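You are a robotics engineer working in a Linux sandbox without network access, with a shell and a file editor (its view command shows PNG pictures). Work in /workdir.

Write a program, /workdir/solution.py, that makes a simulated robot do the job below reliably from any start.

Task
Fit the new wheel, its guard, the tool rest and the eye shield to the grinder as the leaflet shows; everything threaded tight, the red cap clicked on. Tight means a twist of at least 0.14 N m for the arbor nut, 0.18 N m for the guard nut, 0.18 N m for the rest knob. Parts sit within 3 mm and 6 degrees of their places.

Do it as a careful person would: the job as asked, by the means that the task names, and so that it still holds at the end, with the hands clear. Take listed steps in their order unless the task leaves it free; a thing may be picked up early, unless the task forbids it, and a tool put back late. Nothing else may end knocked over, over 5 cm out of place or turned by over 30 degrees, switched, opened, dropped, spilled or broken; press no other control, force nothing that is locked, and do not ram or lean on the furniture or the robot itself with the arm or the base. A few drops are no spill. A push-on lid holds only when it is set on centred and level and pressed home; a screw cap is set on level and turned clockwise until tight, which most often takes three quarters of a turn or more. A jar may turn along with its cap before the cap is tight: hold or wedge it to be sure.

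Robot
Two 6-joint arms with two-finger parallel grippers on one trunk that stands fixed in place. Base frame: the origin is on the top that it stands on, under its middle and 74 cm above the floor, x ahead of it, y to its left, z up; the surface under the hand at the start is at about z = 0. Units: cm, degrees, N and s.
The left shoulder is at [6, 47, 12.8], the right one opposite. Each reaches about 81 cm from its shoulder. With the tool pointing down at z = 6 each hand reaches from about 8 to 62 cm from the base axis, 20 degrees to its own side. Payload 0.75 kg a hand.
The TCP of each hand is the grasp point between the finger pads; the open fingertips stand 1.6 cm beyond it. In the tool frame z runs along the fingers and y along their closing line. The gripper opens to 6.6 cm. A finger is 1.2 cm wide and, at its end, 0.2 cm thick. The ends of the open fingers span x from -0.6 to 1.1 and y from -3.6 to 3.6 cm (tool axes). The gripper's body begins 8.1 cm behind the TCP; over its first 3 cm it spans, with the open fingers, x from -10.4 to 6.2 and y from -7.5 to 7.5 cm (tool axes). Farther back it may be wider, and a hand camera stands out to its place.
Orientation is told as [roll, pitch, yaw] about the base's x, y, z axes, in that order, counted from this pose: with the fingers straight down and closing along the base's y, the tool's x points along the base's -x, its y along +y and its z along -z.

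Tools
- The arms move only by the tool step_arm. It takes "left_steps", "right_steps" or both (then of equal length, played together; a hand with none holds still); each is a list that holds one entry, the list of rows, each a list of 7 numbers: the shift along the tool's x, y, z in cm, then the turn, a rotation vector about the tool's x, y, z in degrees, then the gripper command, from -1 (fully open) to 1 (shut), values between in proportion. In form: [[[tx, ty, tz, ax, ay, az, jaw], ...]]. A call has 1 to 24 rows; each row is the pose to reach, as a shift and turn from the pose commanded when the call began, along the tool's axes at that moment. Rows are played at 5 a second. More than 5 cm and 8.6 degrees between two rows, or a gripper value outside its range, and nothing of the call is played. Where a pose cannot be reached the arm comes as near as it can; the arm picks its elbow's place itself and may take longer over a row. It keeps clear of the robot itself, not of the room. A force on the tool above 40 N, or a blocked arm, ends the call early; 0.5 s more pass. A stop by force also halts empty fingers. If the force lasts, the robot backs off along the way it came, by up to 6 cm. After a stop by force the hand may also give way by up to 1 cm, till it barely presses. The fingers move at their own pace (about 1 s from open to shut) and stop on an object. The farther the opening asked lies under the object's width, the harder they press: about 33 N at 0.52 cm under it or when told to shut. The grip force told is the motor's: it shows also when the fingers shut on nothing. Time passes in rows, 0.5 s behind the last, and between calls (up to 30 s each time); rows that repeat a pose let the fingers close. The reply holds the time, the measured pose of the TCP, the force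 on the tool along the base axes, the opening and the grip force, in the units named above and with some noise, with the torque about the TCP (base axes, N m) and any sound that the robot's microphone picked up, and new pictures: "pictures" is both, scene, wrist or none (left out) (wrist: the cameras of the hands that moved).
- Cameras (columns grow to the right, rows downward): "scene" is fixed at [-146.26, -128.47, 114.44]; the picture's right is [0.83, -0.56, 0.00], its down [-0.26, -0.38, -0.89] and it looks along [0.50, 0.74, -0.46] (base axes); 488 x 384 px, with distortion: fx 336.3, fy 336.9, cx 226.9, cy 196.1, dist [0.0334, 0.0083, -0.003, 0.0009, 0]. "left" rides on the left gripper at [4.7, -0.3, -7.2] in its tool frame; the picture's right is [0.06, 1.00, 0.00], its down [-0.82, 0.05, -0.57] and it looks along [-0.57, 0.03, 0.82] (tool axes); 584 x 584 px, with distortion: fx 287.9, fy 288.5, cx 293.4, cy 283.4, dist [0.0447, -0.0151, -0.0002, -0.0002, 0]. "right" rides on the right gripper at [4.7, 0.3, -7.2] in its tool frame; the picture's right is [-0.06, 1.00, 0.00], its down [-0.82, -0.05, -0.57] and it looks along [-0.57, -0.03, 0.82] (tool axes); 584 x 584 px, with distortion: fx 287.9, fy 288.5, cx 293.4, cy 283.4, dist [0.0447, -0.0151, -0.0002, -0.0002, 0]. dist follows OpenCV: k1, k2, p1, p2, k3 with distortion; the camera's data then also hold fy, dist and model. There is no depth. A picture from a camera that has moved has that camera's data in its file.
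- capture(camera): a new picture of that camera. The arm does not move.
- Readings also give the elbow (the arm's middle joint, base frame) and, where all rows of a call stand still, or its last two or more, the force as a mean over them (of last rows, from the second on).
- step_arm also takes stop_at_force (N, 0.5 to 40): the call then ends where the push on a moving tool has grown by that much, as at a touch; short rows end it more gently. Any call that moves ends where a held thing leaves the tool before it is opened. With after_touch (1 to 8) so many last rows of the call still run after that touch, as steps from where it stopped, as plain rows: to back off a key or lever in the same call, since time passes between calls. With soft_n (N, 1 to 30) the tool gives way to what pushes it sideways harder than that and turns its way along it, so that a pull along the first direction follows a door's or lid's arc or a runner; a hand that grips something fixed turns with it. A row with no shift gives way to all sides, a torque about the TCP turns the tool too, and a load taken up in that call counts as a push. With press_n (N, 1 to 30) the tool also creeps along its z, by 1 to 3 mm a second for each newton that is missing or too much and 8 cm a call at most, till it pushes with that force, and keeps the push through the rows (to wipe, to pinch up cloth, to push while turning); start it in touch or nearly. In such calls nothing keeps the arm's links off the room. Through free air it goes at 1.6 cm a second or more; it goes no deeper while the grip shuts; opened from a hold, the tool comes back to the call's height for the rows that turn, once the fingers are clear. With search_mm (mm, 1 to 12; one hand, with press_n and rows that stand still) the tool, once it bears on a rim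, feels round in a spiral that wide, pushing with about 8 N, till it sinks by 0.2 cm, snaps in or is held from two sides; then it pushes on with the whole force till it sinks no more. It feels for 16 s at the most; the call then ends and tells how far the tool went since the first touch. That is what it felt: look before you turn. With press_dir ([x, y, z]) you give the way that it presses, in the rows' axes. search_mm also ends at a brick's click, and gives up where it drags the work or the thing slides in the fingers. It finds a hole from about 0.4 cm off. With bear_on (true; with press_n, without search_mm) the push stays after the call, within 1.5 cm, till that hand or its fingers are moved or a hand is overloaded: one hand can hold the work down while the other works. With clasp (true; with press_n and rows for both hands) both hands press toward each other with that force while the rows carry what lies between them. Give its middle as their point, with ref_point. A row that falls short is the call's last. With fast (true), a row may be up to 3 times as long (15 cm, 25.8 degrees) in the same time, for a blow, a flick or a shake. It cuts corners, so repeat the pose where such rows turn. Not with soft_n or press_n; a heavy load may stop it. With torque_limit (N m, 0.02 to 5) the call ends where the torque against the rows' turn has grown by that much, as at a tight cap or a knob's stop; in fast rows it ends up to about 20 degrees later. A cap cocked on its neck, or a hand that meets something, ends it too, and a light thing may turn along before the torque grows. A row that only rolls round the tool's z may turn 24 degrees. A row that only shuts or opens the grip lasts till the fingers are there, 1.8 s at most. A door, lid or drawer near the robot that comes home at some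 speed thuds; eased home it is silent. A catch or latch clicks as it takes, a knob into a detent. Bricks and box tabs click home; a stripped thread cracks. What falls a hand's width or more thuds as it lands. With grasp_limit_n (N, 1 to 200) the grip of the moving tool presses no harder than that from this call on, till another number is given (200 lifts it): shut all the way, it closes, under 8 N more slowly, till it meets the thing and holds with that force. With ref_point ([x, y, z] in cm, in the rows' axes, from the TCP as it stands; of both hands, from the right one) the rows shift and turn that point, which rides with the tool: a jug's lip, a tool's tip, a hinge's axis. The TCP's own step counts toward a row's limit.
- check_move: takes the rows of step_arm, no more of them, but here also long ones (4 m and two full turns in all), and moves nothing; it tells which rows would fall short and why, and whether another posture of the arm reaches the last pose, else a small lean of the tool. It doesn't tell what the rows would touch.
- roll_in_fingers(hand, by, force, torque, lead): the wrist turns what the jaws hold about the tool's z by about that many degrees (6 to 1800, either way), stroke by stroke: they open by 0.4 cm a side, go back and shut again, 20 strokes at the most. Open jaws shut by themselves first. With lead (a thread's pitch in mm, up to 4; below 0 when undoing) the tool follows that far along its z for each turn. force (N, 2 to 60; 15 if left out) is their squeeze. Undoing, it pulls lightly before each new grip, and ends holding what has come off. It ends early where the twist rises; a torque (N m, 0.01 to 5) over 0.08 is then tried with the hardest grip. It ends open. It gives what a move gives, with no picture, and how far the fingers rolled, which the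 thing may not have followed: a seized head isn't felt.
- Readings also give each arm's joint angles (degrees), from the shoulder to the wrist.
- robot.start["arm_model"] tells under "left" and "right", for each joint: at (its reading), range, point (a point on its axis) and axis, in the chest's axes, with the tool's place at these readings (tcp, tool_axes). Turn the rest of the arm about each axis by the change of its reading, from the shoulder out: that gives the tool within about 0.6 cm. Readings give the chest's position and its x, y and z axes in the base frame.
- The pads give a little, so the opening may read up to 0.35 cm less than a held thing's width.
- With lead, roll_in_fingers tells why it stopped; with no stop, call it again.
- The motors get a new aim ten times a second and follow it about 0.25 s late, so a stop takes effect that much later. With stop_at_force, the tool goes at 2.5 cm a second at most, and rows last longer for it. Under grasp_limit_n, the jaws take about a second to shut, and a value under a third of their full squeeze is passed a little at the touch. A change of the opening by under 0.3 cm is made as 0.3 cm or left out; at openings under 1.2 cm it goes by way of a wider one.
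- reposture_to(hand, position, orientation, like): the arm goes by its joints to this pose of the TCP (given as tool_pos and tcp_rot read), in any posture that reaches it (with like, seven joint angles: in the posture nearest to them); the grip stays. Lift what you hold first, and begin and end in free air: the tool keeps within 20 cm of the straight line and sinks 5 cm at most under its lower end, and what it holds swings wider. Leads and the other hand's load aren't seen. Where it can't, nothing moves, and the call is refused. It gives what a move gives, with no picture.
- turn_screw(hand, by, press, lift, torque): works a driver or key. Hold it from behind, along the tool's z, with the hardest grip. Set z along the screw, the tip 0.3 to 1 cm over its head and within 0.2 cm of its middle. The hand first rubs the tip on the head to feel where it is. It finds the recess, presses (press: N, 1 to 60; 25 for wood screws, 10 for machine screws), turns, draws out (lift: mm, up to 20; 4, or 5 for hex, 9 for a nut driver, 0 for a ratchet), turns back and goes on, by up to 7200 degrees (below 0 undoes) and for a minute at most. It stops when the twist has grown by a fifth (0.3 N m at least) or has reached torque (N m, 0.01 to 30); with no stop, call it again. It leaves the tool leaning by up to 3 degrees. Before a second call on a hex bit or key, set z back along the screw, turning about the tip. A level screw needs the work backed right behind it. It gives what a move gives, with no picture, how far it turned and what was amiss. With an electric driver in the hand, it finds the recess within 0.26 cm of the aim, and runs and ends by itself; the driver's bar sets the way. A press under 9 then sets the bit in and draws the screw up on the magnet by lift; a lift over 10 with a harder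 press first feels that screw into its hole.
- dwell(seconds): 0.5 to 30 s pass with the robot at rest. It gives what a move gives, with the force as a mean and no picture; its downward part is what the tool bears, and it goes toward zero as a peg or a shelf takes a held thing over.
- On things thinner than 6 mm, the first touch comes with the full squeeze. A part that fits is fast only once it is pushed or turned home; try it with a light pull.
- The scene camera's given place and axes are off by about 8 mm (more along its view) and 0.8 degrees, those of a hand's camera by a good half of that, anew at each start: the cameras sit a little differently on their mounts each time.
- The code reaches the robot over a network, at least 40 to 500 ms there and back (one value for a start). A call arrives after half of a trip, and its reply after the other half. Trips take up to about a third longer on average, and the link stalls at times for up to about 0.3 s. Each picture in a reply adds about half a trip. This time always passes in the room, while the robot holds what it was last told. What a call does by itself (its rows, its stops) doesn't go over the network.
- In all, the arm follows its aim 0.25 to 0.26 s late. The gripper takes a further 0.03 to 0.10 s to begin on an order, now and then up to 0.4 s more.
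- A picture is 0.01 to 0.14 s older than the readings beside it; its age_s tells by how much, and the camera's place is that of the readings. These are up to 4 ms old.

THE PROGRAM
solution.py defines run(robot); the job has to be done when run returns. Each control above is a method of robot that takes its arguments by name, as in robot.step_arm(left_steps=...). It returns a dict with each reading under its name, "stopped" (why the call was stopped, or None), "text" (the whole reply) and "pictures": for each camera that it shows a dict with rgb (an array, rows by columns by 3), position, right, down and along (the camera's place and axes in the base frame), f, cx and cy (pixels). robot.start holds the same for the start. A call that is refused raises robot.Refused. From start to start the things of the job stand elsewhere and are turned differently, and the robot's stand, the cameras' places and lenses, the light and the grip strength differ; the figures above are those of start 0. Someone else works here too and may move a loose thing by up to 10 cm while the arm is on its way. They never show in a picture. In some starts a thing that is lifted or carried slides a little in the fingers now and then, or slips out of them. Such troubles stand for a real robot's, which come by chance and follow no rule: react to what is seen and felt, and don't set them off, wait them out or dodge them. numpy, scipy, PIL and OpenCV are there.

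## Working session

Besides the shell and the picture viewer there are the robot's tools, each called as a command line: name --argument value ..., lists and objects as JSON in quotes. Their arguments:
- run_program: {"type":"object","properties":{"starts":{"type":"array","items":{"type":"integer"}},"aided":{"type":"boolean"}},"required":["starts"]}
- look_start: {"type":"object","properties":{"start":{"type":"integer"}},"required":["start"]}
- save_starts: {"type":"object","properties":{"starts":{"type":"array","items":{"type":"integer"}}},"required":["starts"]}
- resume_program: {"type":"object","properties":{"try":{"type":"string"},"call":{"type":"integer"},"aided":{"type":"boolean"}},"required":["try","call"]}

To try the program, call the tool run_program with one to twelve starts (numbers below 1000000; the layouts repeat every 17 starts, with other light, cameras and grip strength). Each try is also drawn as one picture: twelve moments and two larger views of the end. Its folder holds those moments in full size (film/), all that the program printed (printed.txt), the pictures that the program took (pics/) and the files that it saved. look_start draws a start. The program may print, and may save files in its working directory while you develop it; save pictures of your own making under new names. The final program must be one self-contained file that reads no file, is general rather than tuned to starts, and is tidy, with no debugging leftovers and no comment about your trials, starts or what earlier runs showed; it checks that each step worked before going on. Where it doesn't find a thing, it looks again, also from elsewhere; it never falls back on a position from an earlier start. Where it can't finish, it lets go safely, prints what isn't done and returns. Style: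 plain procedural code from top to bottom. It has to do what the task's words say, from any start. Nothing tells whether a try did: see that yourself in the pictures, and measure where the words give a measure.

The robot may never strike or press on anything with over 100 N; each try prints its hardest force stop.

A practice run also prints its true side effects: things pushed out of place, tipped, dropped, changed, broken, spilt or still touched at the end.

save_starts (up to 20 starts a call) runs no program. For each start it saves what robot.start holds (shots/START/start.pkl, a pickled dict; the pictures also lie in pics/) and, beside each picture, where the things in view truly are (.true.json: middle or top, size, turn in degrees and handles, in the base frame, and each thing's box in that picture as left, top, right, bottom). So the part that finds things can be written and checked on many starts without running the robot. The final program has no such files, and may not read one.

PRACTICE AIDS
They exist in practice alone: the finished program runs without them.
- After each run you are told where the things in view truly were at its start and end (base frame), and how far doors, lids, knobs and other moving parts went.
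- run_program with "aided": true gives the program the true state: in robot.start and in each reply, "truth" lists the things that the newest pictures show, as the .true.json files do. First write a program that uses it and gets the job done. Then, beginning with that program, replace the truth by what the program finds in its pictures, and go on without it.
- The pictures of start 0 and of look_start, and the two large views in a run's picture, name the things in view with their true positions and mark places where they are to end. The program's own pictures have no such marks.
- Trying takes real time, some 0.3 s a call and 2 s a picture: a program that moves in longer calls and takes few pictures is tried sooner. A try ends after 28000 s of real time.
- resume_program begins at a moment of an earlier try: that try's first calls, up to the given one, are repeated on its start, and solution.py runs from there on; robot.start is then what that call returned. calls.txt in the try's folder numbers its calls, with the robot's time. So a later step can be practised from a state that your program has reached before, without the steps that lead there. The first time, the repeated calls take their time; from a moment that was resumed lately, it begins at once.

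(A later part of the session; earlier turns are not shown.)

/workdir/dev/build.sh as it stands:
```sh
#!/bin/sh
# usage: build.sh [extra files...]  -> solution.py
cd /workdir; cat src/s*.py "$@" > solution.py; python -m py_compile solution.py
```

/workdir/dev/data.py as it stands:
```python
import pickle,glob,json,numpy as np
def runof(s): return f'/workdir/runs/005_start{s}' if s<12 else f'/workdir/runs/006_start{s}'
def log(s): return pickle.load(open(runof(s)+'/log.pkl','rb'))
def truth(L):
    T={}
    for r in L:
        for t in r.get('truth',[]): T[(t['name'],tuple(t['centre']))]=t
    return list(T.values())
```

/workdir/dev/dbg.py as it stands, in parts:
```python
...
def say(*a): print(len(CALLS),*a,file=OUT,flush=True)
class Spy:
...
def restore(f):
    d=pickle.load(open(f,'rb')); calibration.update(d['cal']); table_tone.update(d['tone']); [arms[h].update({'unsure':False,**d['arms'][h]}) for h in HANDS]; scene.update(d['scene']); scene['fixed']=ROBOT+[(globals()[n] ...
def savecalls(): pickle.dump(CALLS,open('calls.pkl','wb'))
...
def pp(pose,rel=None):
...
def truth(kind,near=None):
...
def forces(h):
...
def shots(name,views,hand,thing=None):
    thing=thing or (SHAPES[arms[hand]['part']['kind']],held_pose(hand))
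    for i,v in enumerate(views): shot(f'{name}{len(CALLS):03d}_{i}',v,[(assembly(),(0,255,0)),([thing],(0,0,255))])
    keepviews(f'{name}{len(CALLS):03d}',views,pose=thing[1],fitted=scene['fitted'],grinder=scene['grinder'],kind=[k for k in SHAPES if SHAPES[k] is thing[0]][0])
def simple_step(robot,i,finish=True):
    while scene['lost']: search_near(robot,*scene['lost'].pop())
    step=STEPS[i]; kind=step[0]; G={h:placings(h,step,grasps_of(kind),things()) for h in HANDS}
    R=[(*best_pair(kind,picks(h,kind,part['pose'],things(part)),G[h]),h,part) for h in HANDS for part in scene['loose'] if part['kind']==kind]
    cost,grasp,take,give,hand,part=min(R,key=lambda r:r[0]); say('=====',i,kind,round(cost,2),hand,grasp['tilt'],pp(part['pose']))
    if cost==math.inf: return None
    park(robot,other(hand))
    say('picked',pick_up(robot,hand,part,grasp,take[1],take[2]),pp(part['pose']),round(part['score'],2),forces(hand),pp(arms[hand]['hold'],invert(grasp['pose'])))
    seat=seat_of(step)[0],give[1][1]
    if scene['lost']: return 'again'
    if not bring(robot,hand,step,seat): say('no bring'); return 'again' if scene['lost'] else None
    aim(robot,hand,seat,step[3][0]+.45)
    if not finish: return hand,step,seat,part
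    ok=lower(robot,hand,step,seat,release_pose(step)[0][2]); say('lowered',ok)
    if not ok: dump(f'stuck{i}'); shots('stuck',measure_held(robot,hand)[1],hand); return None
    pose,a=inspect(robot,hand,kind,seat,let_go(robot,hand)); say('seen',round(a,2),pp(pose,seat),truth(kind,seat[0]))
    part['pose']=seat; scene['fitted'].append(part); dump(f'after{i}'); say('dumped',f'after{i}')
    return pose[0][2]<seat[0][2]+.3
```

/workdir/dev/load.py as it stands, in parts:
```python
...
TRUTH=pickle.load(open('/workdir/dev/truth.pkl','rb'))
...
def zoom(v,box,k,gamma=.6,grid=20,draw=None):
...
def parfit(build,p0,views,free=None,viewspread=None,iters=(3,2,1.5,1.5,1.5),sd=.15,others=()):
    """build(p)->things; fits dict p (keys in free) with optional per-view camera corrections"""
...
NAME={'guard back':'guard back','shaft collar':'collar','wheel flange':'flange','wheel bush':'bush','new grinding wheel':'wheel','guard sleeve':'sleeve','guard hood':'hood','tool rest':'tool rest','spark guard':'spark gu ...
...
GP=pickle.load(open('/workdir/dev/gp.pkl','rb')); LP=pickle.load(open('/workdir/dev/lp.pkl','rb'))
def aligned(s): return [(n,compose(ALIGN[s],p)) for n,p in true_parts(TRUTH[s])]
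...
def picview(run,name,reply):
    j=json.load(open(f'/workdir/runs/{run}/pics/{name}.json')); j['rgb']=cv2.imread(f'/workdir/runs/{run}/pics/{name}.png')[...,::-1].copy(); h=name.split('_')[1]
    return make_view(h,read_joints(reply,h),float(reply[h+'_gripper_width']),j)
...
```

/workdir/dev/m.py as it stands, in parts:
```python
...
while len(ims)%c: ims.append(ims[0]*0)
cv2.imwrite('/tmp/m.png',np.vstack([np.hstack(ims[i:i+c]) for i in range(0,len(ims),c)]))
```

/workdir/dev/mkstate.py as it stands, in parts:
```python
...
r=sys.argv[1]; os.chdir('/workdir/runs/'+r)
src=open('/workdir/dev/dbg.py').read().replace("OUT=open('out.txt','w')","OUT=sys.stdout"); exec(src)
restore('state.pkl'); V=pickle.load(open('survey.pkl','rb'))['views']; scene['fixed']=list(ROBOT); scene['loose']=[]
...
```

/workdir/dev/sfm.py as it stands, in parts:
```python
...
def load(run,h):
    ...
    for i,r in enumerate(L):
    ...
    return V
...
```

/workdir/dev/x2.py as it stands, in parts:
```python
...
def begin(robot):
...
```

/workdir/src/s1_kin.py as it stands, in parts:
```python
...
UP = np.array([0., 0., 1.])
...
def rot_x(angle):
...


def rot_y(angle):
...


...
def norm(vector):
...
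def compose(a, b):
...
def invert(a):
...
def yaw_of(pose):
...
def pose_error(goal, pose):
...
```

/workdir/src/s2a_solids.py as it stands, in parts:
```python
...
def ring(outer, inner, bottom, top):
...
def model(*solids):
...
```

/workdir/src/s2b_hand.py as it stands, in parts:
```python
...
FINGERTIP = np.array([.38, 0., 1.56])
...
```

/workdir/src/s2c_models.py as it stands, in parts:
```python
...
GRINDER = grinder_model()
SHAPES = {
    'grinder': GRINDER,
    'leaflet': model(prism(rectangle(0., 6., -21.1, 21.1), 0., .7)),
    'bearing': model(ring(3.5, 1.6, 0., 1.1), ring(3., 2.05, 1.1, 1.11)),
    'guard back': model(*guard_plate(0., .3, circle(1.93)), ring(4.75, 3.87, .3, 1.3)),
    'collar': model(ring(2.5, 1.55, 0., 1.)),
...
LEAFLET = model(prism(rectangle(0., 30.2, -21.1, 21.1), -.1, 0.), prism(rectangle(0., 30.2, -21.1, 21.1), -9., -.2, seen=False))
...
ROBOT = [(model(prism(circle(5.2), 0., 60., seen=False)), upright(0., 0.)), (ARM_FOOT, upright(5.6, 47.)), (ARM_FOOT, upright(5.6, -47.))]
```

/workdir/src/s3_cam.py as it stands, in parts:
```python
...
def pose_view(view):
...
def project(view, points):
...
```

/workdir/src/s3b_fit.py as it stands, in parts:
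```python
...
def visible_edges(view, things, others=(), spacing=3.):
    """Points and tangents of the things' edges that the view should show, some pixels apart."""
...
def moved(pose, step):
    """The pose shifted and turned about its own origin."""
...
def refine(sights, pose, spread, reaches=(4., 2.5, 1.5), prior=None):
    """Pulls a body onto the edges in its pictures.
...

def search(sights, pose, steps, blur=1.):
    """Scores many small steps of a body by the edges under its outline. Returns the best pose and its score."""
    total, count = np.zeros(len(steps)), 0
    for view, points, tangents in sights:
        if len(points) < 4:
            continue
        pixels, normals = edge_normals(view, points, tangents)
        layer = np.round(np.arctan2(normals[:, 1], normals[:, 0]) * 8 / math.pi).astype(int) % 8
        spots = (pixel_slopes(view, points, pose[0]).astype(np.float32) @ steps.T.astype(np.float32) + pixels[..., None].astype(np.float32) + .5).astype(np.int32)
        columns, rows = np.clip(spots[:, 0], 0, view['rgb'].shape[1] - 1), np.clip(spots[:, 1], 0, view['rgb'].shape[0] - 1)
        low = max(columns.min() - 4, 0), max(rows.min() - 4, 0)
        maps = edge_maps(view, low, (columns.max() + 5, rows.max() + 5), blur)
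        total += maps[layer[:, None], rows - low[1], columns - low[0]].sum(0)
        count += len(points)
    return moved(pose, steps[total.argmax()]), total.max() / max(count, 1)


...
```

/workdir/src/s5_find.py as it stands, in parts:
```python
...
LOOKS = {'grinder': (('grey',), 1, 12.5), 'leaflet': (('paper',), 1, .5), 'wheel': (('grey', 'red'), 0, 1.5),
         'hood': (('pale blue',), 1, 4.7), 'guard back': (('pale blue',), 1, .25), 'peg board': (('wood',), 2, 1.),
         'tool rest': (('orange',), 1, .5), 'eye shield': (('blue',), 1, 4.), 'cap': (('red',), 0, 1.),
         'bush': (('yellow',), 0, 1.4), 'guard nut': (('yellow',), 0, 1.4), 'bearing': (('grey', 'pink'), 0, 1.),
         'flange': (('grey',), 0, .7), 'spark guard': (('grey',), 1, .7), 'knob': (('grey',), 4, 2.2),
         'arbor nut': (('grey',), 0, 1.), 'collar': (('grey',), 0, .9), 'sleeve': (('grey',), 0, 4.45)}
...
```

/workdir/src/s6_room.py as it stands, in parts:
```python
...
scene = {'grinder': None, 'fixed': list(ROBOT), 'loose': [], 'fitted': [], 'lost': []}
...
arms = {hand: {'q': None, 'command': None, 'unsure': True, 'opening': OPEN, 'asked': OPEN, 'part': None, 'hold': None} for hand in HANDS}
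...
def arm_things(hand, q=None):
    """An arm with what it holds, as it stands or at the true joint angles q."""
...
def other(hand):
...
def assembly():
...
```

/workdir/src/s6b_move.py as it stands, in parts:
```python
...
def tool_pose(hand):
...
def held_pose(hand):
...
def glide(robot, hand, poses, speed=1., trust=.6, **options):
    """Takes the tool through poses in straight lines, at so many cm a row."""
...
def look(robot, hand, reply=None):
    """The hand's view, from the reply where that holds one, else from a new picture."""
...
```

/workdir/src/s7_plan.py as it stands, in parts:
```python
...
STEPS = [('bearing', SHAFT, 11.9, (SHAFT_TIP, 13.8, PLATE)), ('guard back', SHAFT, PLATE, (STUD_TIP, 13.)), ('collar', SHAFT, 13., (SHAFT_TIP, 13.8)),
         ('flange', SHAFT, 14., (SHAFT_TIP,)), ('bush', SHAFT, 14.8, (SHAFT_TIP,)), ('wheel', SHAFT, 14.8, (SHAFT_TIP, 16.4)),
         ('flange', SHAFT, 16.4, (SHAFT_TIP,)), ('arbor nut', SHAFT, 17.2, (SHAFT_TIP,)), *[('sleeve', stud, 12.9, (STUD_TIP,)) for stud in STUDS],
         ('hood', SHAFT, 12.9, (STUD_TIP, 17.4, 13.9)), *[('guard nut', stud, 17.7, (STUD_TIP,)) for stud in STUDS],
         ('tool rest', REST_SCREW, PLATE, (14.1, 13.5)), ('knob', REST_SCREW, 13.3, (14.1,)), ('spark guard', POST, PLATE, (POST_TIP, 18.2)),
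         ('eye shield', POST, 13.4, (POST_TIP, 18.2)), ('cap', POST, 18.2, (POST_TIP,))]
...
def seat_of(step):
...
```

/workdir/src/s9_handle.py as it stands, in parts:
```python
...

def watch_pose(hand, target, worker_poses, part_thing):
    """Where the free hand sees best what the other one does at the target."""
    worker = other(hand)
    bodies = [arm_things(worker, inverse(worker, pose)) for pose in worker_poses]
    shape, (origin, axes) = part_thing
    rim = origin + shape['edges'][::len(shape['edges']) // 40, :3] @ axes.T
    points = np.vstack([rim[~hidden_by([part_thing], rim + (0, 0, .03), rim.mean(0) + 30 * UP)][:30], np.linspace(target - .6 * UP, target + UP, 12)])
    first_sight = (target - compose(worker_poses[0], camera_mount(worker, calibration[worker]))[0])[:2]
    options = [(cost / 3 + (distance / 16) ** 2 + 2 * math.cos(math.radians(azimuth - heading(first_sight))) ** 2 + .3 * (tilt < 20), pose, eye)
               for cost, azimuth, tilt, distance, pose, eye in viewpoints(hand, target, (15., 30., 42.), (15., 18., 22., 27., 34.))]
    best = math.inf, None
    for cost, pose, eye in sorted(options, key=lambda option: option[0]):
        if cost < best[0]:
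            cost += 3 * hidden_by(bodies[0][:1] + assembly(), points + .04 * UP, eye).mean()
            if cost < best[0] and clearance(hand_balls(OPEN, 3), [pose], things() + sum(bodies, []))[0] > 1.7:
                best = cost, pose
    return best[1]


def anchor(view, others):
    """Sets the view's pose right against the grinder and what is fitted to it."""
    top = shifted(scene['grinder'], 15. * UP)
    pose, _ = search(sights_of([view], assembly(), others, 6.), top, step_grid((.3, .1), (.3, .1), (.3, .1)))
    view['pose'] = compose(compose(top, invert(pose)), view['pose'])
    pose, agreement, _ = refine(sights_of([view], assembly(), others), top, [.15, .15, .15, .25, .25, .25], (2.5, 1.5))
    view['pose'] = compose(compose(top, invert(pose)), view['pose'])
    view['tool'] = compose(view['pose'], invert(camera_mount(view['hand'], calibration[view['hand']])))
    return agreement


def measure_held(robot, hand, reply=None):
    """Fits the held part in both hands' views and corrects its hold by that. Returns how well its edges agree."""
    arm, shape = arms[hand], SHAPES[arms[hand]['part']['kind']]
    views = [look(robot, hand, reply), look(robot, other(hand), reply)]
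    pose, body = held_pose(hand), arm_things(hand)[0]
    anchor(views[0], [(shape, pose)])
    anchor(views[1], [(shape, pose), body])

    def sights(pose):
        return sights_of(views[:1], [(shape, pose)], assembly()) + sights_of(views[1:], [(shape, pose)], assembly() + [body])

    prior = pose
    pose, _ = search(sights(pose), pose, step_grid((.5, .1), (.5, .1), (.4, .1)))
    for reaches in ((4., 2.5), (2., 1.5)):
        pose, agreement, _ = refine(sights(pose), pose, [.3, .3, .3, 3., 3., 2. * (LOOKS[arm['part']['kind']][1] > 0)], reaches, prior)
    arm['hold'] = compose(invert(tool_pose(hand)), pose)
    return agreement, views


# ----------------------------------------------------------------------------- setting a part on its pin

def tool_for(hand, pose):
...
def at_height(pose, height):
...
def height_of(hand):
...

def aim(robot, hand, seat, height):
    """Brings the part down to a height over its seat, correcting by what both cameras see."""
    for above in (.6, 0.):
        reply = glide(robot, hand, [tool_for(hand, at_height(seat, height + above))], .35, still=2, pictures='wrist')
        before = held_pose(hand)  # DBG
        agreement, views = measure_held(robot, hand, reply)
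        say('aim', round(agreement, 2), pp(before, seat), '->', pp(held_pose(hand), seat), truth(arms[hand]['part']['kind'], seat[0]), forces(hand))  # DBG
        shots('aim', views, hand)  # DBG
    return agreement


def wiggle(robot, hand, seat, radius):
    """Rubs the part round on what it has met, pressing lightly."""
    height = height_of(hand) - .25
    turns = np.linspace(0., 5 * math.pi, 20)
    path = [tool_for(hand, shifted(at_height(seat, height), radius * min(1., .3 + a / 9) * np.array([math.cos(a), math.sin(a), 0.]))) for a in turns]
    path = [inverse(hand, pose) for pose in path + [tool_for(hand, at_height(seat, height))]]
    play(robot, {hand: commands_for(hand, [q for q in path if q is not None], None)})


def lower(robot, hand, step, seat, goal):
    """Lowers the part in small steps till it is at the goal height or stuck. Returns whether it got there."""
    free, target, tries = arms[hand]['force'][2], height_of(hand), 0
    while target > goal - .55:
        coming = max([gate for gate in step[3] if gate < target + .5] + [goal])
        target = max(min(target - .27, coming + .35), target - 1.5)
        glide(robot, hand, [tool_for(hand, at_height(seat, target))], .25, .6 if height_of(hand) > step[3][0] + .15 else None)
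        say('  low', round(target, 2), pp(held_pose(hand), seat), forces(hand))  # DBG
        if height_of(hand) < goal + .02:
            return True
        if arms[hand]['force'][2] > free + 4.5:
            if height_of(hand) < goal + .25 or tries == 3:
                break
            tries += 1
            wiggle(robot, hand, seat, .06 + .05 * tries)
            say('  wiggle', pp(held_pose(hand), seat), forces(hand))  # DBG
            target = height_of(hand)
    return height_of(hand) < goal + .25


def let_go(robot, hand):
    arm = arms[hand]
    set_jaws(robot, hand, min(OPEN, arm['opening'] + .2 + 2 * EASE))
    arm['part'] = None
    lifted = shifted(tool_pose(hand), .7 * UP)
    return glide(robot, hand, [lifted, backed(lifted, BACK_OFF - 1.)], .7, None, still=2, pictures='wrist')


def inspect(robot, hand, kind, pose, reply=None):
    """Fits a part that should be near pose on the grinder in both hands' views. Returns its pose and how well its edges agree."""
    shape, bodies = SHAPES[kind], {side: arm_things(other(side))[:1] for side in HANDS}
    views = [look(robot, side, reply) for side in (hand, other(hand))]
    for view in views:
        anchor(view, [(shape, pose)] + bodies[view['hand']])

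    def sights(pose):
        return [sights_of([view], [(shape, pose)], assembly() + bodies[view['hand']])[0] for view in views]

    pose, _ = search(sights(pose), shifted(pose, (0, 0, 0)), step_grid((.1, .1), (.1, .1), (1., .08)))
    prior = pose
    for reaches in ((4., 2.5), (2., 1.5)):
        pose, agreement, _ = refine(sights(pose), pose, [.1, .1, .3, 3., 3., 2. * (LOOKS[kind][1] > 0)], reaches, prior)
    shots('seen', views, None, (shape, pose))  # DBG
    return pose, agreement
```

```bash
cd /workdir && python - <<'E'
s=open('src/s3b_fit.py').read()
s=s.replace('''def search(sights, pose, steps, blur=1.):
    """Scores many small steps of a body by the edges under its outline. Returns the best pose and its score."""
''','''def edge_scores(sights, pose, steps, blur):
    """Scores many small steps of a body by the edges under its outline."""
''').replace('''    return moved(pose, steps[total.argmax()]), total.max() / max(count, 1)
''','''    return total / max(count, 1)


def search(sights, pose, steps, blur=1.):
    return moved(pose, steps[edge_scores(sights, pose, steps, blur).argmax()])


def home_in(sights, pose, ways):
    """Searches at random, from coarse to fine; the rows of ways are the steps by which the body is likely to be off."""
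    chance, best = np.random.default_rng(0), np.zeros((1, len(ways)))
    for blur, width in ((2.5, 1.), (1.8, .4), (1.3, .2), (1., .09)):
        draws = np.repeat(best, 2500 // len(best), 0)
        draws = np.vstack([best, draws + width * chance.normal(size=draws.shape)])
        scores = edge_scores(sights, pose, draws @ ways, blur)
        best = draws[np.argsort(.004 * (draws ** 2).sum(1) - scores / (scores.max() + 1e-9))[:25]]
    return moved(pose, best[0] @ ways)
''')
open('src/s3b_fit.py','w').write(s)
import glob,re
for f in glob.glob('src/*.py'):
    s=open(f).read(); t=s.replace('pose, _ = search(','pose = search(')
    if t!=s: open(f,'w').write(t)
s=open('src/s9_handle.py').read()
a=s.index("def measure_held"); b=s.index("# ----------------------------------------------------------------------------- setting")
s=s[:a]+'''def fit_at_grinder(views, kind, pose, ways):
    """Fits a part at the grinder in both hands' views. Returns its pose and how well its edges agree."""
    shape, bodies = SHAPES[kind], [arm_things(other(view['hand']))[:1] for view in views]
    for view, body in zip(views, bodies):
        anchor(view, [(shape, pose)] + body)

    def sights(pose, spacing):
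        return [(view, *visible_edges(view, [(shape, pose)], assembly() + body, spacing)) for view, body in zip(views, bodies)]

    pose = prior = home_in(sights(pose, 3. + shape['high'][0] / 2), pose, ways)
    for reaches in ((3., 2.), (2., 1.5)):
        pose, agreement, _ = refine(sights(pose, 3.), pose, [.2, .2, .2, 2., 2., 2. * (LOOKS[kind][1] > 0)], reaches, prior)
    return pose, agreement


def slide_ways(hand, size):
    """The steps by which the held part is likely to be off: a little every way, more where it can slide between the fingers."""
    (origin, _), (position, axes), turns = held_pose(hand), tool_pose(hand), LOOKS[arms[hand]['part']['kind']][1] > 0
    pivot = np.r_[np.radians(np.cross(axes[:, 1], origin - position - axes @ FINGERTIP)), axes[:, 1]]
    slides = [np.r_[.2 * axes[:, 0], 0, 0, 0], np.r_[.15 * axes[:, 2], 0, 0, 0], 3. * pivot, np.r_[0, 0, 0, 2. * turns * UP]]
    return np.vstack([size * np.array(slides), np.diag([.1, .1, .1, .5, .5, 0.])[:5]])


def measure_held(robot, hand, reply=None):
    """Corrects the part's hold by both hands' views. Returns how well its edges agree."""
    views, kind, found = [look(robot, side, reply) for side in (hand, other(hand))], arms[hand]['part']['kind'], []
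    for size in (1., 3.):
        found.append(fit_at_grinder(views, kind, held_pose(hand), slide_ways(hand, size)))
        if found[-1][1] > SURE:
            break
    pose, agreement = max(found, key=lambda entry: entry[1])
    before = held_pose(hand)  # DBG
    arms[hand]['hold'] = compose(invert(tool_pose(hand)), pose)
    say('measured', round(agreement, 2), len(found), pp(held_pose(hand), before), truth(kind, pose[0]))  # DBG
    shots('aim', views, hand)  # DBG
    return agreement


'''+s[b:]
a=s.index("def aim("); b=s.index("def wiggle")
s=s[:a]+'''def aim(robot, hand, seat, height):
    """Brings the part down to just over a height at which it meets something, correcting by what both cameras see."""
    above = 1.2
    for _ in range(5):
        reply = glide(robot, hand, [tool_for(hand, at_height(seat, height + above))], .35, still=2, pictures='wrist')
        if not arms[hand]['part']:
            return False
        before = held_pose(hand)
        agreement = measure_held(robot, hand, reply)
        change = pose_error(held_pose(hand), before)
        say('aim', above, pp(held_pose(hand), seat), forces(hand))  # DBG
        settled = norm(change[:3]) + norm(change[3:]) / 12 < .6
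        if above < 1 and settled:
            return agreement > SEEN
        above = .55 if settled else 1.2
    return False


'''+s[b:]
a=s.index("def lower("); b=s.index("def let_go")
s=s[:a]+'''def lower(robot, hand, step, seat, goal):
    """Lowers the part in small steps till it is at the goal height or stuck. Returns whether it got there."""
    arm, free, target, tries = arms[hand], max(arms[hand]['force'][2], 1.), height_of(hand), 0
    while arm['part'] and target > height_of(hand) - 1.2 and height_of(hand) > goal + .03:
        before = height_of(hand)
        coming = max([gate for gate in step[3] if gate < before + .35] + [goal])
        target -= np.clip(before - coming - .45, .25, 1.5)
        glide(robot, hand, [tool_for(hand, at_height(seat, target))], .25, .6 if before > step[3][0] + .15 else None)
        say('  low', round(target, 2), pp(held_pose(hand), seat), forces(hand))  # DBG
        if before - height_of(hand) > .17 and arm['force'][2] < free + 4.:
            free = min(max(free, arm['force'][2]), 7.)
        elif arm['force'][2] > free + 4. and arm['part']:
            if height_of(hand) < goal + .22 or tries == 4:
                break
            tries += 1
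            wiggle(robot, hand, seat, .06 + .04 * tries)
            say('  wiggle', pp(held_pose(hand), seat), forces(hand))  # DBG
            target = height_of(hand) - .15
    return bool(arm['part']) and height_of(hand) < goal + .22


'''+s[b:]
a=s.index("def inspect(")
s=s[:a]+'''def inspect(robot, hand, kind, pose, reply=None):
    """Looks for a part near its seat with both hands' cameras. Returns its pose and how well its edges agree."""
    views = [look(robot, side, reply) for side in (hand, other(hand))]
    pose, agreement = fit_at_grinder(views, kind, pose, np.diag([.05, .05, .5, 1.5, 1.5, 1. * (LOOKS[kind][1] > 0)]))
    shots('seen', views, None, (SHAPES[kind], pose))  # DBG
    return pose, agreement
'''
s=s.replace("def watch_pose(","SEEN, SURE = .36, .52\n\n\ndef watch_pose(")
open('src/s9_handle.py','w').write(s)
s=open('dev/dbg.py').read()
s=s.replace("aim(robot,hand,seat,step[3][0]+.45)","say('aimed',aim(robot,hand,seat,step[3][0]))").replace("shots('stuck',measure_held(robot,hand)[1],hand)","measure_held(robot,hand)")
s=s.replace("views,pose=thing[1],","views,pose=thing[1],arms=arms,cal=calibration,")
open('dev/dbg.py','w').write(s)
E
cat > /tmp/a5.py <<'E'
exec(open('/workdir/dev/load.py').read())
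restore('runs/014_start1/after0.pkl'); C=pickle.load(open('runs/014_start1/calls.pkl','rb'))
for n,kind in ((44,'guard back'),(46,'guard back'),(71,'collar'),(73,'collar')):
    d=pickle.load(open(f'runs/014_start1/aim{n:03d}.pkl','rb')); scene['fitted']=d['fitted']; V=d['views']
    for v in V: arms[v['hand']].update(q=v['q'],opening=v['opening'],part=None); pose_view(v)
    arms['right'].update(part={'kind':kind},hold=compose(invert(tool_pose('right')),d['pose']))
    for size in (1,3):
        t=time.time(); p,a=fit_at_grinder(V,kind,d['pose'],slide_ways('right',size)); print(n,size,round(a,2),p[0],p[1][:2,2]*57.3,round(yaw_of(p),1),round(time.time()-t,1))
E
python /tmp/a5.py; grep dumped runs/014_start1/out.txt
```

```text
44 1 0.46 [ 40.33 -22.21  19.52] [3.42 0.94] 2.1 0.5
44 3 0.61 [ 40.24 -22.21  19.41] [3.85 0.5 ] 1.8 0.6
46 1 0.62 [ 40.28 -22.21  18.2 ] [-0.03  0.41] -0.1 0.6
46 3 0.62 [ 40.28 -22.21  18.19] [0.06 0.41] -0.1 0.6
71 1 0.62 [ 40.22 -22.15  19.12] [-3.01  0.54] -60.5 0.2
71 3 0.62 [ 40.22 -22.15  19.13] [-2.94  0.44] -60.5 0.3
73 1 0.64 [ 40.   -22.2   18.86] [-0.48 -0.43] -60.5 0.3
73 3 0.63 [ 40.   -22.19  18.87] [-0.05 -0.74] -60.6 0.3
31 dumped after0
58 dumped after1
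```

```bash
cd /workdir && cat > dev/z.py <<'E'
exec(open('/workdir/dev/load.py').read())
# z.py size run/file.pkl ... : zoomed overlays of the fitted part in both views
S=int(sys.argv[1]); rows=[]
for f in sys.argv[2:]:
    d=pickle.load(open('/workdir/runs/'+f+'.pkl','rb')); scene['fitted']=d['fitted']; scene['grinder']=d['grinder']; T=[(SHAPES[d['kind']],d['pose'])]
    for v in d['views']:
        px=project(v,d['pose'][0]+SHAPES[d['kind']]['edges'][:,:3]@d['pose'][1].T); c=(px.min(0)+px.max(0))/2; r=int((px.max(0)-px.min(0)).max()*.6+22); c=c.astype(int)
        im=zoom(v,(c[0]-r,c[1]-r,c[0]+r,c[1]+r),S/(2*r),.65,0,[(project(v,visible_edges(v,assembly(),T)[0]),(0,255,0)),(project(v,visible_edges(v,T,assembly())[0]),(0,0,255))])
        im=cv2.resize(im,(S,S))[::-1,::-1].copy(); cv2.putText(im,f.split('/')[-1],(4,14),0,.5,(255,255,255),1); rows.append(im)
c=max(2,1700//S//2*2)
while len(rows)%c and len(rows)>c: rows.append(rows[0]*0)
cv2.imwrite('/tmp/m.png',np.vstack([np.hstack(rows[i:i+c]) for i in range(0,len(rows),c)]))
E
rm -f /tmp/m.png; python dev/z.py 420 014_start1/aim071 014_start1/aim046 014_start1/stuck084 014_start1/seen058
```

```text
(no output)
```

View /tmp/m.png

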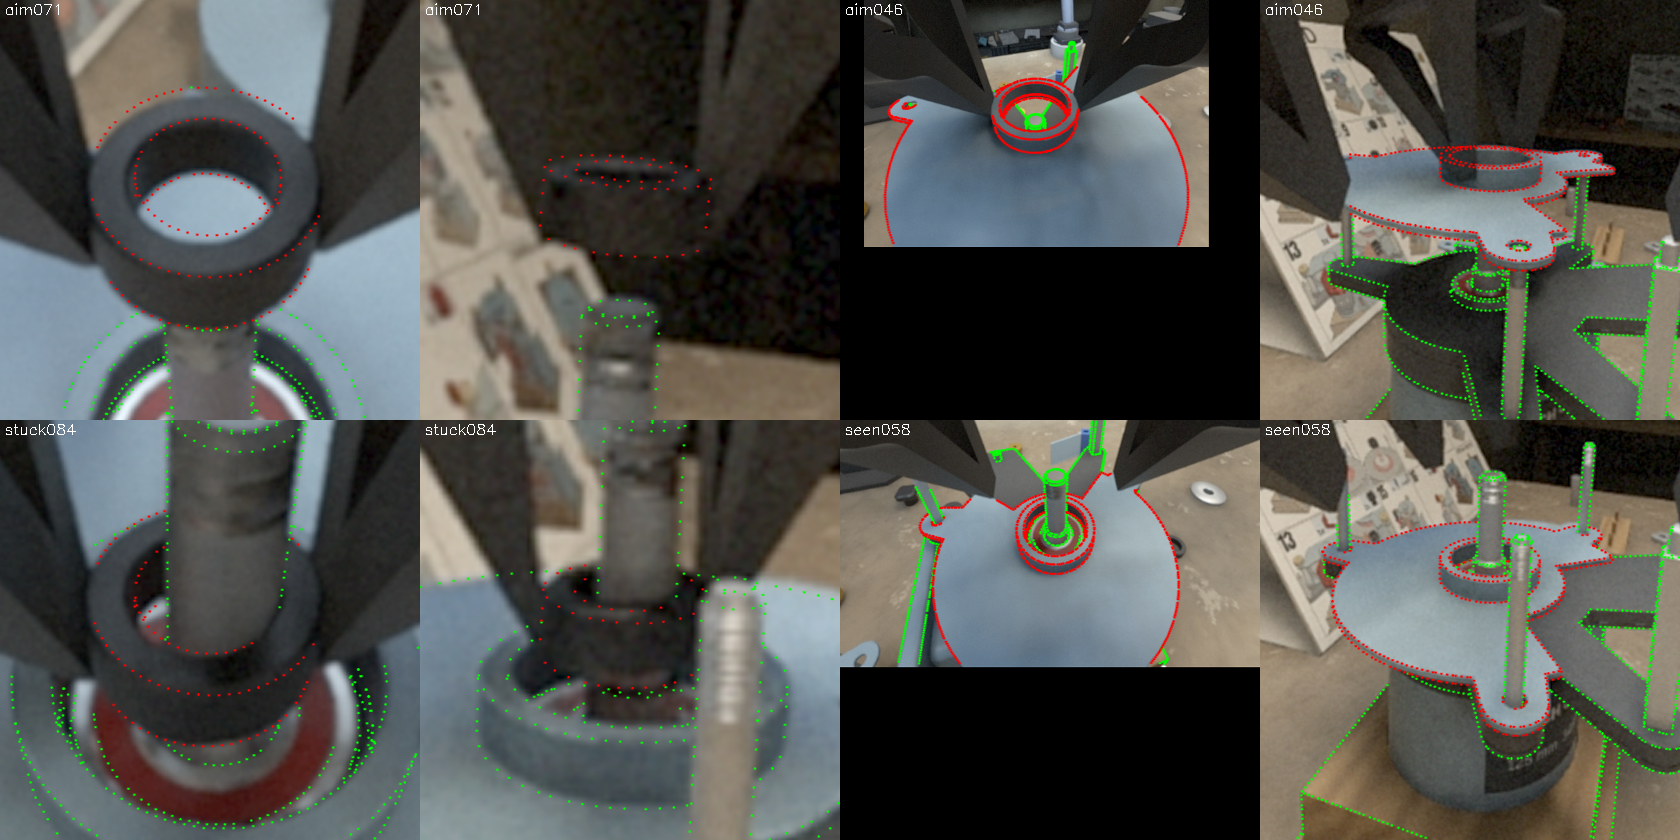

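```bash
cd /workdir && cat > /tmp/a6.py <<'E'
exec(open('/workdir/dev/load.py').read())
seen=set()
for t in TRUTH[0]:
    n=NAME.get(t['name'])
    if n and n not in seen:
        seen.add(n); print(n,{k:v for k,v in t.items() if k not in('name','centre','box','yaw','tilt')},SHAPES[n]['high']-SHAPES[n]['low'])
for n in (71,73):
    d=pickle.load(open(f'runs/014_start1/aim{n:03d}.pkl','rb')); o=d['pose'][0]; ln=(0,0) if n==71 else (3,0)
    p=parfit(lambda p:[(model(ring(p['D'],p['d'],0,p['h'])),(np.array([p['x'],p['y'],p['z']]),rot_y(p['a_y'])@rot_x(p['a_x'])))],dict(D=2.5,d=1.55,h=1.,x=o[0],y=o[1],z=o[2],a_x=0,a_y=ln[0]),d['views'][:1],free=['d','h','x','y','z'])
    p=parfit(lambda p:[(model(ring(p['D'],p['d'],0,p['h'])),(np.array([p['x'],p['y'],p['z']]),rot_y(p['a_y'])@rot_x(p['a_x'])))],p,d['views'][:1],free=['d','x','y','z','a_x','a_y','h']); print(p['a_x'],p['a_y'])
E
python /tmp/a6.py
```

```text
guard back {'size': [16.9, 14.6, 1.3], 'foot_top_z': [0.0, 1.3]} [14.63 16.86  1.3 ]
collar {'size': [2.5, 2.5, 1.0], 'foot_top_z': [0.0, 1.0]} [2.5 2.5 1. ]
flange {'size': [4.4, 4.4, 0.8], 'foot_top_z': [0.0, 0.8]} [4.4 4.4 0.8]
bush {'size': [2.5, 2.5, 1.6], 'foot_top_z': [0.0, 1.6]} [2.5 2.5 1.6]
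wheel {'size': [12.5, 12.5, 1.6], 'foot_top_z': [3.0, 4.6]} [12.5  12.5   1.61]
sleeve {'size': [1.3, 1.3, 4.5], 'foot_top_z': [0.0, 4.5]} [1.3 1.3 4.5]
hood {'size': [16.9, 14.6, 6.1], 'foot_top_z': [0.0, 6.1]} [14.63 16.86  6.1 ]
tool rest {'size': [5.7, 4.3, 5.2], 'foot_top_z': [0.0, 5.2]} [4.27 5.72 5.2 ]
spark guard {'size': [3.6, 3.6, 4.2], 'foot_top_z': [0.0, 4.2]} [3.65 3.65 4.2 ]
eye shield {'size': [5.6, 6.5, 4.8], 'foot_top_z': [0.0, 4.8]} [6.36 5.51 4.8 ]
arbor nut {'size': [3.0, 3.0, 1.2], 'foot_top_z': [0.0, 1.2]} [3.  3.  1.2]
guard nut {'size': [2.6, 2.6, 1.6], 'foot_top_z': [0.0, 1.6]} [2.58 2.58 1.6 ]
peg board {'size': [12.0, 3.6, 2.8], 'foot_top_z': [0.0, 2.8]} [ 3.6 12.   2.8]
cap {'size': [1.7, 1.7, 1.4], 'foot_top_z': [0.0, 1.4]} [1.7 1.7 1.4]
knob {'size': [3.0, 3.0, 2.5], 'foot_top_z': [0.0, 2.5]} [3.02 3.02 2.5 ]
bearing {'size': [3.5, 3.5, 1.1], 'foot_top_z': [0.0, 1.1]} [3.5  3.5  1.11]
block {'size': [7.2, 7.2, 3.0], 'foot_top_z': [0.0, 3.0]} [7.2 7.2 3. ]
agree 0.783 d=1.75 h=1.05 x=40.29 y=-22.27 z=18.82(?0.05)
agree 0.798 d=1.74 x=40.26 y=-22.22(?0.04) z=18.91(?0.07) a_x=0.87 a_y=0.64 h=1.01
0.8699904971123007 0.6383326639395523
agree 0.723 d=1.76 h=1.07 x=40.08 y=-22.39 z=18.44(?0.05)
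agree 0.776 d=1.75 x=40.04 y=-22.28(?0.04) z=18.61(?0.08) a_x=1.83 a_y=3.35 h=1.01
1.8315395122094373 3.346880150833744
```

```bash
cd /workdir && sed -i '/^START=/d' dev/dbg.py && cat > dev/e4.py <<'E'
def run(robot):
    robot=Spy(robot)
    try:
        begin(robot)
        for i in range(7):
            if not simple_step(robot,i): return
        r=simple_step(robot,7,False)
        if r: thread_test(robot,*r,n=3)
    finally: savecalls()
E
dev/build.sh dev/dbg.py dev/e4.py; cat > /tmp/t5.py <<'E'
exec(open('/workdir/dev/load.py').read())
for s in map(int,sys.argv[1:]):
    t=time.time()
    scene.update(grinder=GP[s],fixed=ROBOT+[(GRINDER,GP[s]),(LEAFLET,LP[s])],loose=[{'kind':n,'pose':p} for n,p in aligned(s)],fitted=[]); o=[]
    for step in STEPS:
        kind=step[0]
        for k in range(3):
            if not [p for p in scene['loose'] if p['kind']==kind]: break
            t1=time.time(); m=plan_move(step); t1=time.time()-t1
            if m['cost']==math.inf: o.append(f'[{kind} INF]'); break
            if m.get('staged') or m['cost']>4: o.append(f"{kind}{'>' if m.get('staged') else ':'}{m['hand'][0]}{m['grasp']['tilt']:.0f}/{m['cost']:.1f}"+(f'({t1:.0f}s)' if t1>5 else ''))
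            if m.get('staged'): m['part']['pose']=m['to']
            else: scene['loose']=[p for p in scene['loose'] if p is not m['part']]; break
        scene['fitted'].append({'kind':kind,'pose':seat_of(step)})
    print(s,round(time.time()-t),*o,sep=' | ',flush=True)
E
python /tmp/t5.py 0 1 2 3 4 5 6 7 8 > /tmp/o1 & python /tmp/t5.py 9 10 11 12 13 14 15 16 >/tmp/o2; wait; cat /tmp/o1 /tmp/o2
```

```text
0 | 17 | arbor nut:l40/6.5(7s) | spark guard>r10/4.1
1 | 14 | wheel>l10/5.4
2 | 17 | [spark guard INF]
3 | 8 | spark guard>r20/4.4
4 | 10 | [knob INF] | spark guard>r-20/5.0
5 | 18 | spark guard>r0/3.3
6 | 16 | tool rest>r20/3.2 | spark guard>r10/3.2
7 | 11 | spark guard>r10/3.2
8 | 16 | spark guard>r0/4.9 | [cap INF]
9 | 15 | spark guard>r0/3.3
10 | 9 | sleeve:r40/4.7 | spark guard>r0/3.2
11 | 15
12 | 12 | knob>l50/7.3 | spark guard>l-30/4.6
13 | 17 | collar:r50/4.6
14 | 14 | spark guard>r0/5.0
15 | 7 | spark guard>r10/4.4
16 | 11 | spark guard>r-30/5.8
```

run_program --starts '[0,1,3,5]' --aided true

```text
start 0: the program ran to its end; ended at 238 s after 77 calls; force stops 0; side effects: arbor back is still touched; picture: runs/015_start0/film.png
truly, at the start (base frame, cm): guard back middle [43.6, 15.4, 0.7], turned -164.0 degrees; shaft collar middle [40.6, 32.4, 0.5], turned -14.0 degrees; wheel flange middle [62.2, 29.7, 0.4], turned -133.0 degrees; wheel flange middle [26.5, -2.1, 0.4], turned -116.0 degrees; wheel bush middle [29.3, -15.0, 0.8], turned 111.0 degrees; new grinding wheel middle [25.9, 23.5, 3.8], turned -127.0 degrees; guard sleeve middle [14.5, -16.2, 2.3], turned -147.0 degrees; guard sleeve middle [41.0, -34.6, 2.3], turned 60.0 degrees; guard sleeve middle [19.5, -25.2, 2.3], turned -26.0 degrees; guard hood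 middle [45.0, -22.1, 3.1], turned -91.0 degrees; tool rest middle [22.8, -15.1, 2.6], turned -92.0 degrees; spark guard middle [42.5, -40.0, 2.1], turned 72.0 degrees; eye shield middle [26.7, 44.2, 2.4], turned 16.0 degrees; arbor nut middle [49.9, 1.3, 0.6], turned -168.0 degrees; guard nut middle [27.8, -22.1, 0.8], turned 156.0 degrees; guard nut middle [26.2, 5.5, 0.8], turned -110.0 degrees
truly, at the end (base frame, cm): motor bearing middle [40.3, -2.0, 12.4], turned -118.0 degrees; guard back middle [42.2, -2.0, 13.5], turned -90.0 degrees; wheel flange middle [62.2, 29.7, 0.4], turned -133.0 degrees; wheel flange middle [26.5, -2.1, 0.4], turned -116.0 degrees; wheel bush middle [29.3, -15.0, 0.8], turned 111.0 degrees; new grinding wheel middle [25.9, 23.5, 3.8], turned -127.0 degrees; guard hood middle [45.0, -22.1, 3.1], turned -91.0 degrees; tool rest middle [22.8, -15.1, 2.6], turned -92.0 degrees; spark guard middle [42.5, -40.0, 2.1], turned 72.0 degrees; eye shield middle [26.7, 44.2, 2.4], turned 16.0 degrees; guard nut middle [27.8, -22.1, 0.8], turned 156.0 degrees; guard nut middle [24.9, -28.2, 0.8], turned 100.0 degrees; post cap middle [32.7, -19.6, 0.7], turned -155.0 degrees; wheel block middle [25.9, 23.5, 1.5], turned -127.0 degrees; wheel end leaflet middle [64.0, -30.6, 13.3], turned -90.0 degrees; peg board middle [36.8, -39.5, 1.4], turned -90.0 degrees

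start 1: the program ran to its end; ended at 714 s after 296 calls; force stops 0; side effects: arbor arbor is still touched; picture: runs/015_start1/film.png
truly, at the start (base frame, cm): guard back middle [54.8, -9.0, 0.7], turned 126.0 degrees; wheel flange middle [34.3, 15.6, 0.4], turned -145.0 degrees; wheel bush middle [23.3, -20.7, 0.8], turned 78.0 degrees; new grinding wheel middle [49.3, 13.2, 3.8], turned -113.0 degrees; guard sleeve middle [43.5, -71.1, 2.3], turned -9.0 degrees; guard sleeve middle [20.7, -56.3, 2.3], turned -179.0 degrees; guard sleeve middle [28.2, -45.9, 2.3], turned 173.0 degrees; guard hood middle [45.7, -43.5, 3.1], turned -90.0 degrees; spark guard middle [29.9, -62.3, 2.1], turned 146.0 degrees; eye shield middle [17.7, -12.7, 2.4], turned -26.0 degrees; arbor nut middle [25.2, -32.6, 0.6], turned -69.0 degrees; guard nut middle [32.9, -43.2, 0.8], turned -89.0 degrees; guard nut middle [12.4, -64.0, 0.8], turned 16.0 degrees; rest knob middle [20.9, -38.5, 1.3], turned 129.0 degrees; swivel head middle [40.0, 49.5, 3.3], turned -90.0 degrees; peg board middle [36.8, -59.5, 1.4], turned -90.0 degrees
truly, at the end (base frame, cm): guard back middle [42.2, -22.0, 13.2], turned -90.0 degrees; wheel flange middle [40.4, -22.0, 16.7], turned 166.0 degrees; new grinding wheel middle [40.3, -21.9, 15.5], turned -116.0 degrees; guard sleeve middle [43.5, -71.1, 2.3], turned -9.0 degrees; guard sleeve middle [20.7, -56.3, 2.3], turned -179.0 degrees; guard sleeve middle [28.2, -45.9, 2.3], turned 173.0 degrees; guard hood middle [45.7, -43.5, 3.1], turned -90.0 degrees; spark guard middle [29.9, -62.3, 2.1], turned 146.0 degrees; eye shield middle [17.7, -12.7, 2.4], turned -26.0 degrees; arbor nut middle [40.3, -22.0, 18.4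], turned -3.0 degrees; guard nut middle [32.9, -43.2, 0.8], turned -89.0 degrees; guard nut middle [13.4, -22.3, 0.8], turned -71.0 degrees; guard nut middle [12.4, -64.0, 0.8], turned 16.0 degrees; rest knob middle [20.9, -38.5, 1.3], turned 129.0 degrees; post cap middle [8.9, 9.7, 0.7], turned 177.0 degrees; wheel end leaflet middle [64.9, -49.7, 13.3], turned -90.0 degrees

start 3: the program ran to its end; ended at 193 s after 74 calls; force stops 0; side effects: arbor back is still touched; picture: runs/015_start3/film.png
truly, at the start (base frame, cm): motor bearing middle [16.4, 9.9, 0.6], turned -94.0 degrees; guard back middle [40.7, 17.5, 0.7], turned -125.0 degrees; wheel flange middle [23.7, 16.8, 0.4], turned 15.0 degrees; wheel flange middle [4.1, 15.4, 0.4], turned 25.0 degrees; new grinding wheel middle [52.1, 36.1, 3.8], turned -102.0 degrees; guard sleeve middle [23.7, -36.9, 2.3], turned 81.0 degrees; guard sleeve middle [39.4, -45.9, 3.5], turned 52.0 degrees; guard sleeve middle [33.9, -48.0, 2.3], turned -64.0 degrees; guard hood middle [44.9, -23.0, 3.1], turned -89.0 degrees; tool rest middle [25.7, -21.7, 2.6], turned 107.0 degrees; spark guard middle [27.4, -51.9, 2.1], turned -154.0 degrees; eye shield middle [20.8, 33.0, 2.4], turned 31.0 degrees; guard nut middle [30.7, -13.6, 0.8], turned -11.0 degrees; guard nut middle [31.8, -32.3, 0.8], turned -54.0 degrees; guard nut middle [51.1, -37.3, 0.8], turned 163.0 degrees; peg board middle [40.4, -40.6, 1.4], turned -109.0 degrees
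truly, at the end (base frame, cm): motor bearing middle [40.3, -2.0, 12.4], turned -119.0 degrees; guard back middle [42.2, -2.1, 17.4], turned -90.0 degrees; wheel flange middle [23.7, 16.8, 0.4], turned 15.0 degrees; wheel flange middle [4.1, 15.4, 0.4], turned 25.0 degrees; wheel bush middle [16.3, -7.1, 0.8], turned -154.0 degrees; new grinding wheel middle [52.1, 36.1, 3.8], turned -102.0 degrees; guard sleeve middle [39.4, -45.9, 3.5], turned 52.0 degrees; guard sleeve middle [33.9, -48.0, 2.3], turned -64.0 degrees; guard hood middle [44.9, -23.0, 3.1], turned -89.0 degrees; tool rest middle [25.7, -21.7, 2.6], turned 107.0 degrees; spark guard middle [27.4, -51.9, 2.1], turned -154.0 degrees; guard nut middle [51.1, -37.3, 0.8], turned 163.0 degrees; rest knob middle [12.6, -22.5, 1.3], turned 77.0 degrees; wheel end leaflet middle [64.9, -35.1, 13.3], turned -89.0 degrees; peg board middle [40.4, -40.6, 1.4], turned -109.0 degrees; wheel block middle [52.1, 36.1, 1.5], turned -102.0 degrees

start 5: the program ran to its end; ended at 174 s after 60 calls; force stops 0; side effects: arbor bearing is still touched; picture: runs/015_start5/film.png
truly, at the start (base frame, cm): guard back middle [47.5, 24.5, 0.7], turned -5.0 degrees; shaft collar middle [47.3, 11.6, 0.5], turned 35.0 degrees; wheel flange middle [25.0, 19.9, 0.4], turned 146.0 degrees; wheel flange middle [33.4, 17.9, 0.4], turned -3.0 degrees; wheel bush middle [26.6, 5.8, 0.8], turned -100.0 degrees; new grinding wheel middle [45.2, 42.5, 3.8], turned -86.0 degrees; guard sleeve middle [27.1, -21.1, 2.3], turned -5.0 degrees; guard sleeve middle [25.6, -38.5, 2.3], turned -131.0 degrees; guard sleeve middle [24.3, -24.2, 2.3], turned 106.0 degrees; guard hood middle [38.2, -16.6,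 3.1], turned -97.0 degrees; tool rest middle [12.9, -27.1, 2.6], turned -62.0 degrees; spark guard middle [19.7, -18.2, 2.1], turned 142.0 degrees; eye shield middle [23.2, 39.9, 2.4], turned -56.0 degrees; arbor nut middle [24.0, -6.2, 0.6], turned 67.0 degrees; guard nut middle [39.7, 12.0, 0.8], turned -47.0 degrees; guard nut middle [16.9, -5.4, 0.8], turned -137.0 degrees
truly, at the end (base frame, cm): motor bearing middle [35.3, 3.0, 13.0], turned 45.0 degrees; guard back middle [47.5, 24.5, 0.7], turned -5.0 degrees; wheel flange middle [25.0, 19.9, 0.4], turned 146.0 degrees; wheel flange middle [33.4, 17.9, 0.4], turned -3.0 degrees; new grinding wheel middle [45.2, 42.5, 3.8], turned -86.0 degrees; guard hood middle [38.2, -16.6, 3.1], turned -97.0 degrees; tool rest middle [12.9, -27.1, 2.6], turned -62.0 degrees; spark guard middle [19.7, -18.2, 2.1], turned 142.0 degrees; eye shield middle [23.2, 39.9, 2.4], turned -56.0 degrees; arbor nut middle [24.0, -6.2, 0.6], turned 67.0 degrees; guard nut middle [39.7, 12.0, 0.8], turned -47.0 degrees; guard nut middle [16.9, -5.4, 0.8], turned -137.0 degrees; rest knob middle [44.8, -30.4, 1.3], turned -66.0 degrees; post cap middle [26.0, 11.5, 0.7], turned 172.0 degrees; wheel end leaflet middle [58.9, -26.0, 13.3], turned -90.0 degrees; peg board middle [31.8, -34.5, 1.4], turned -90.0 degrees
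```

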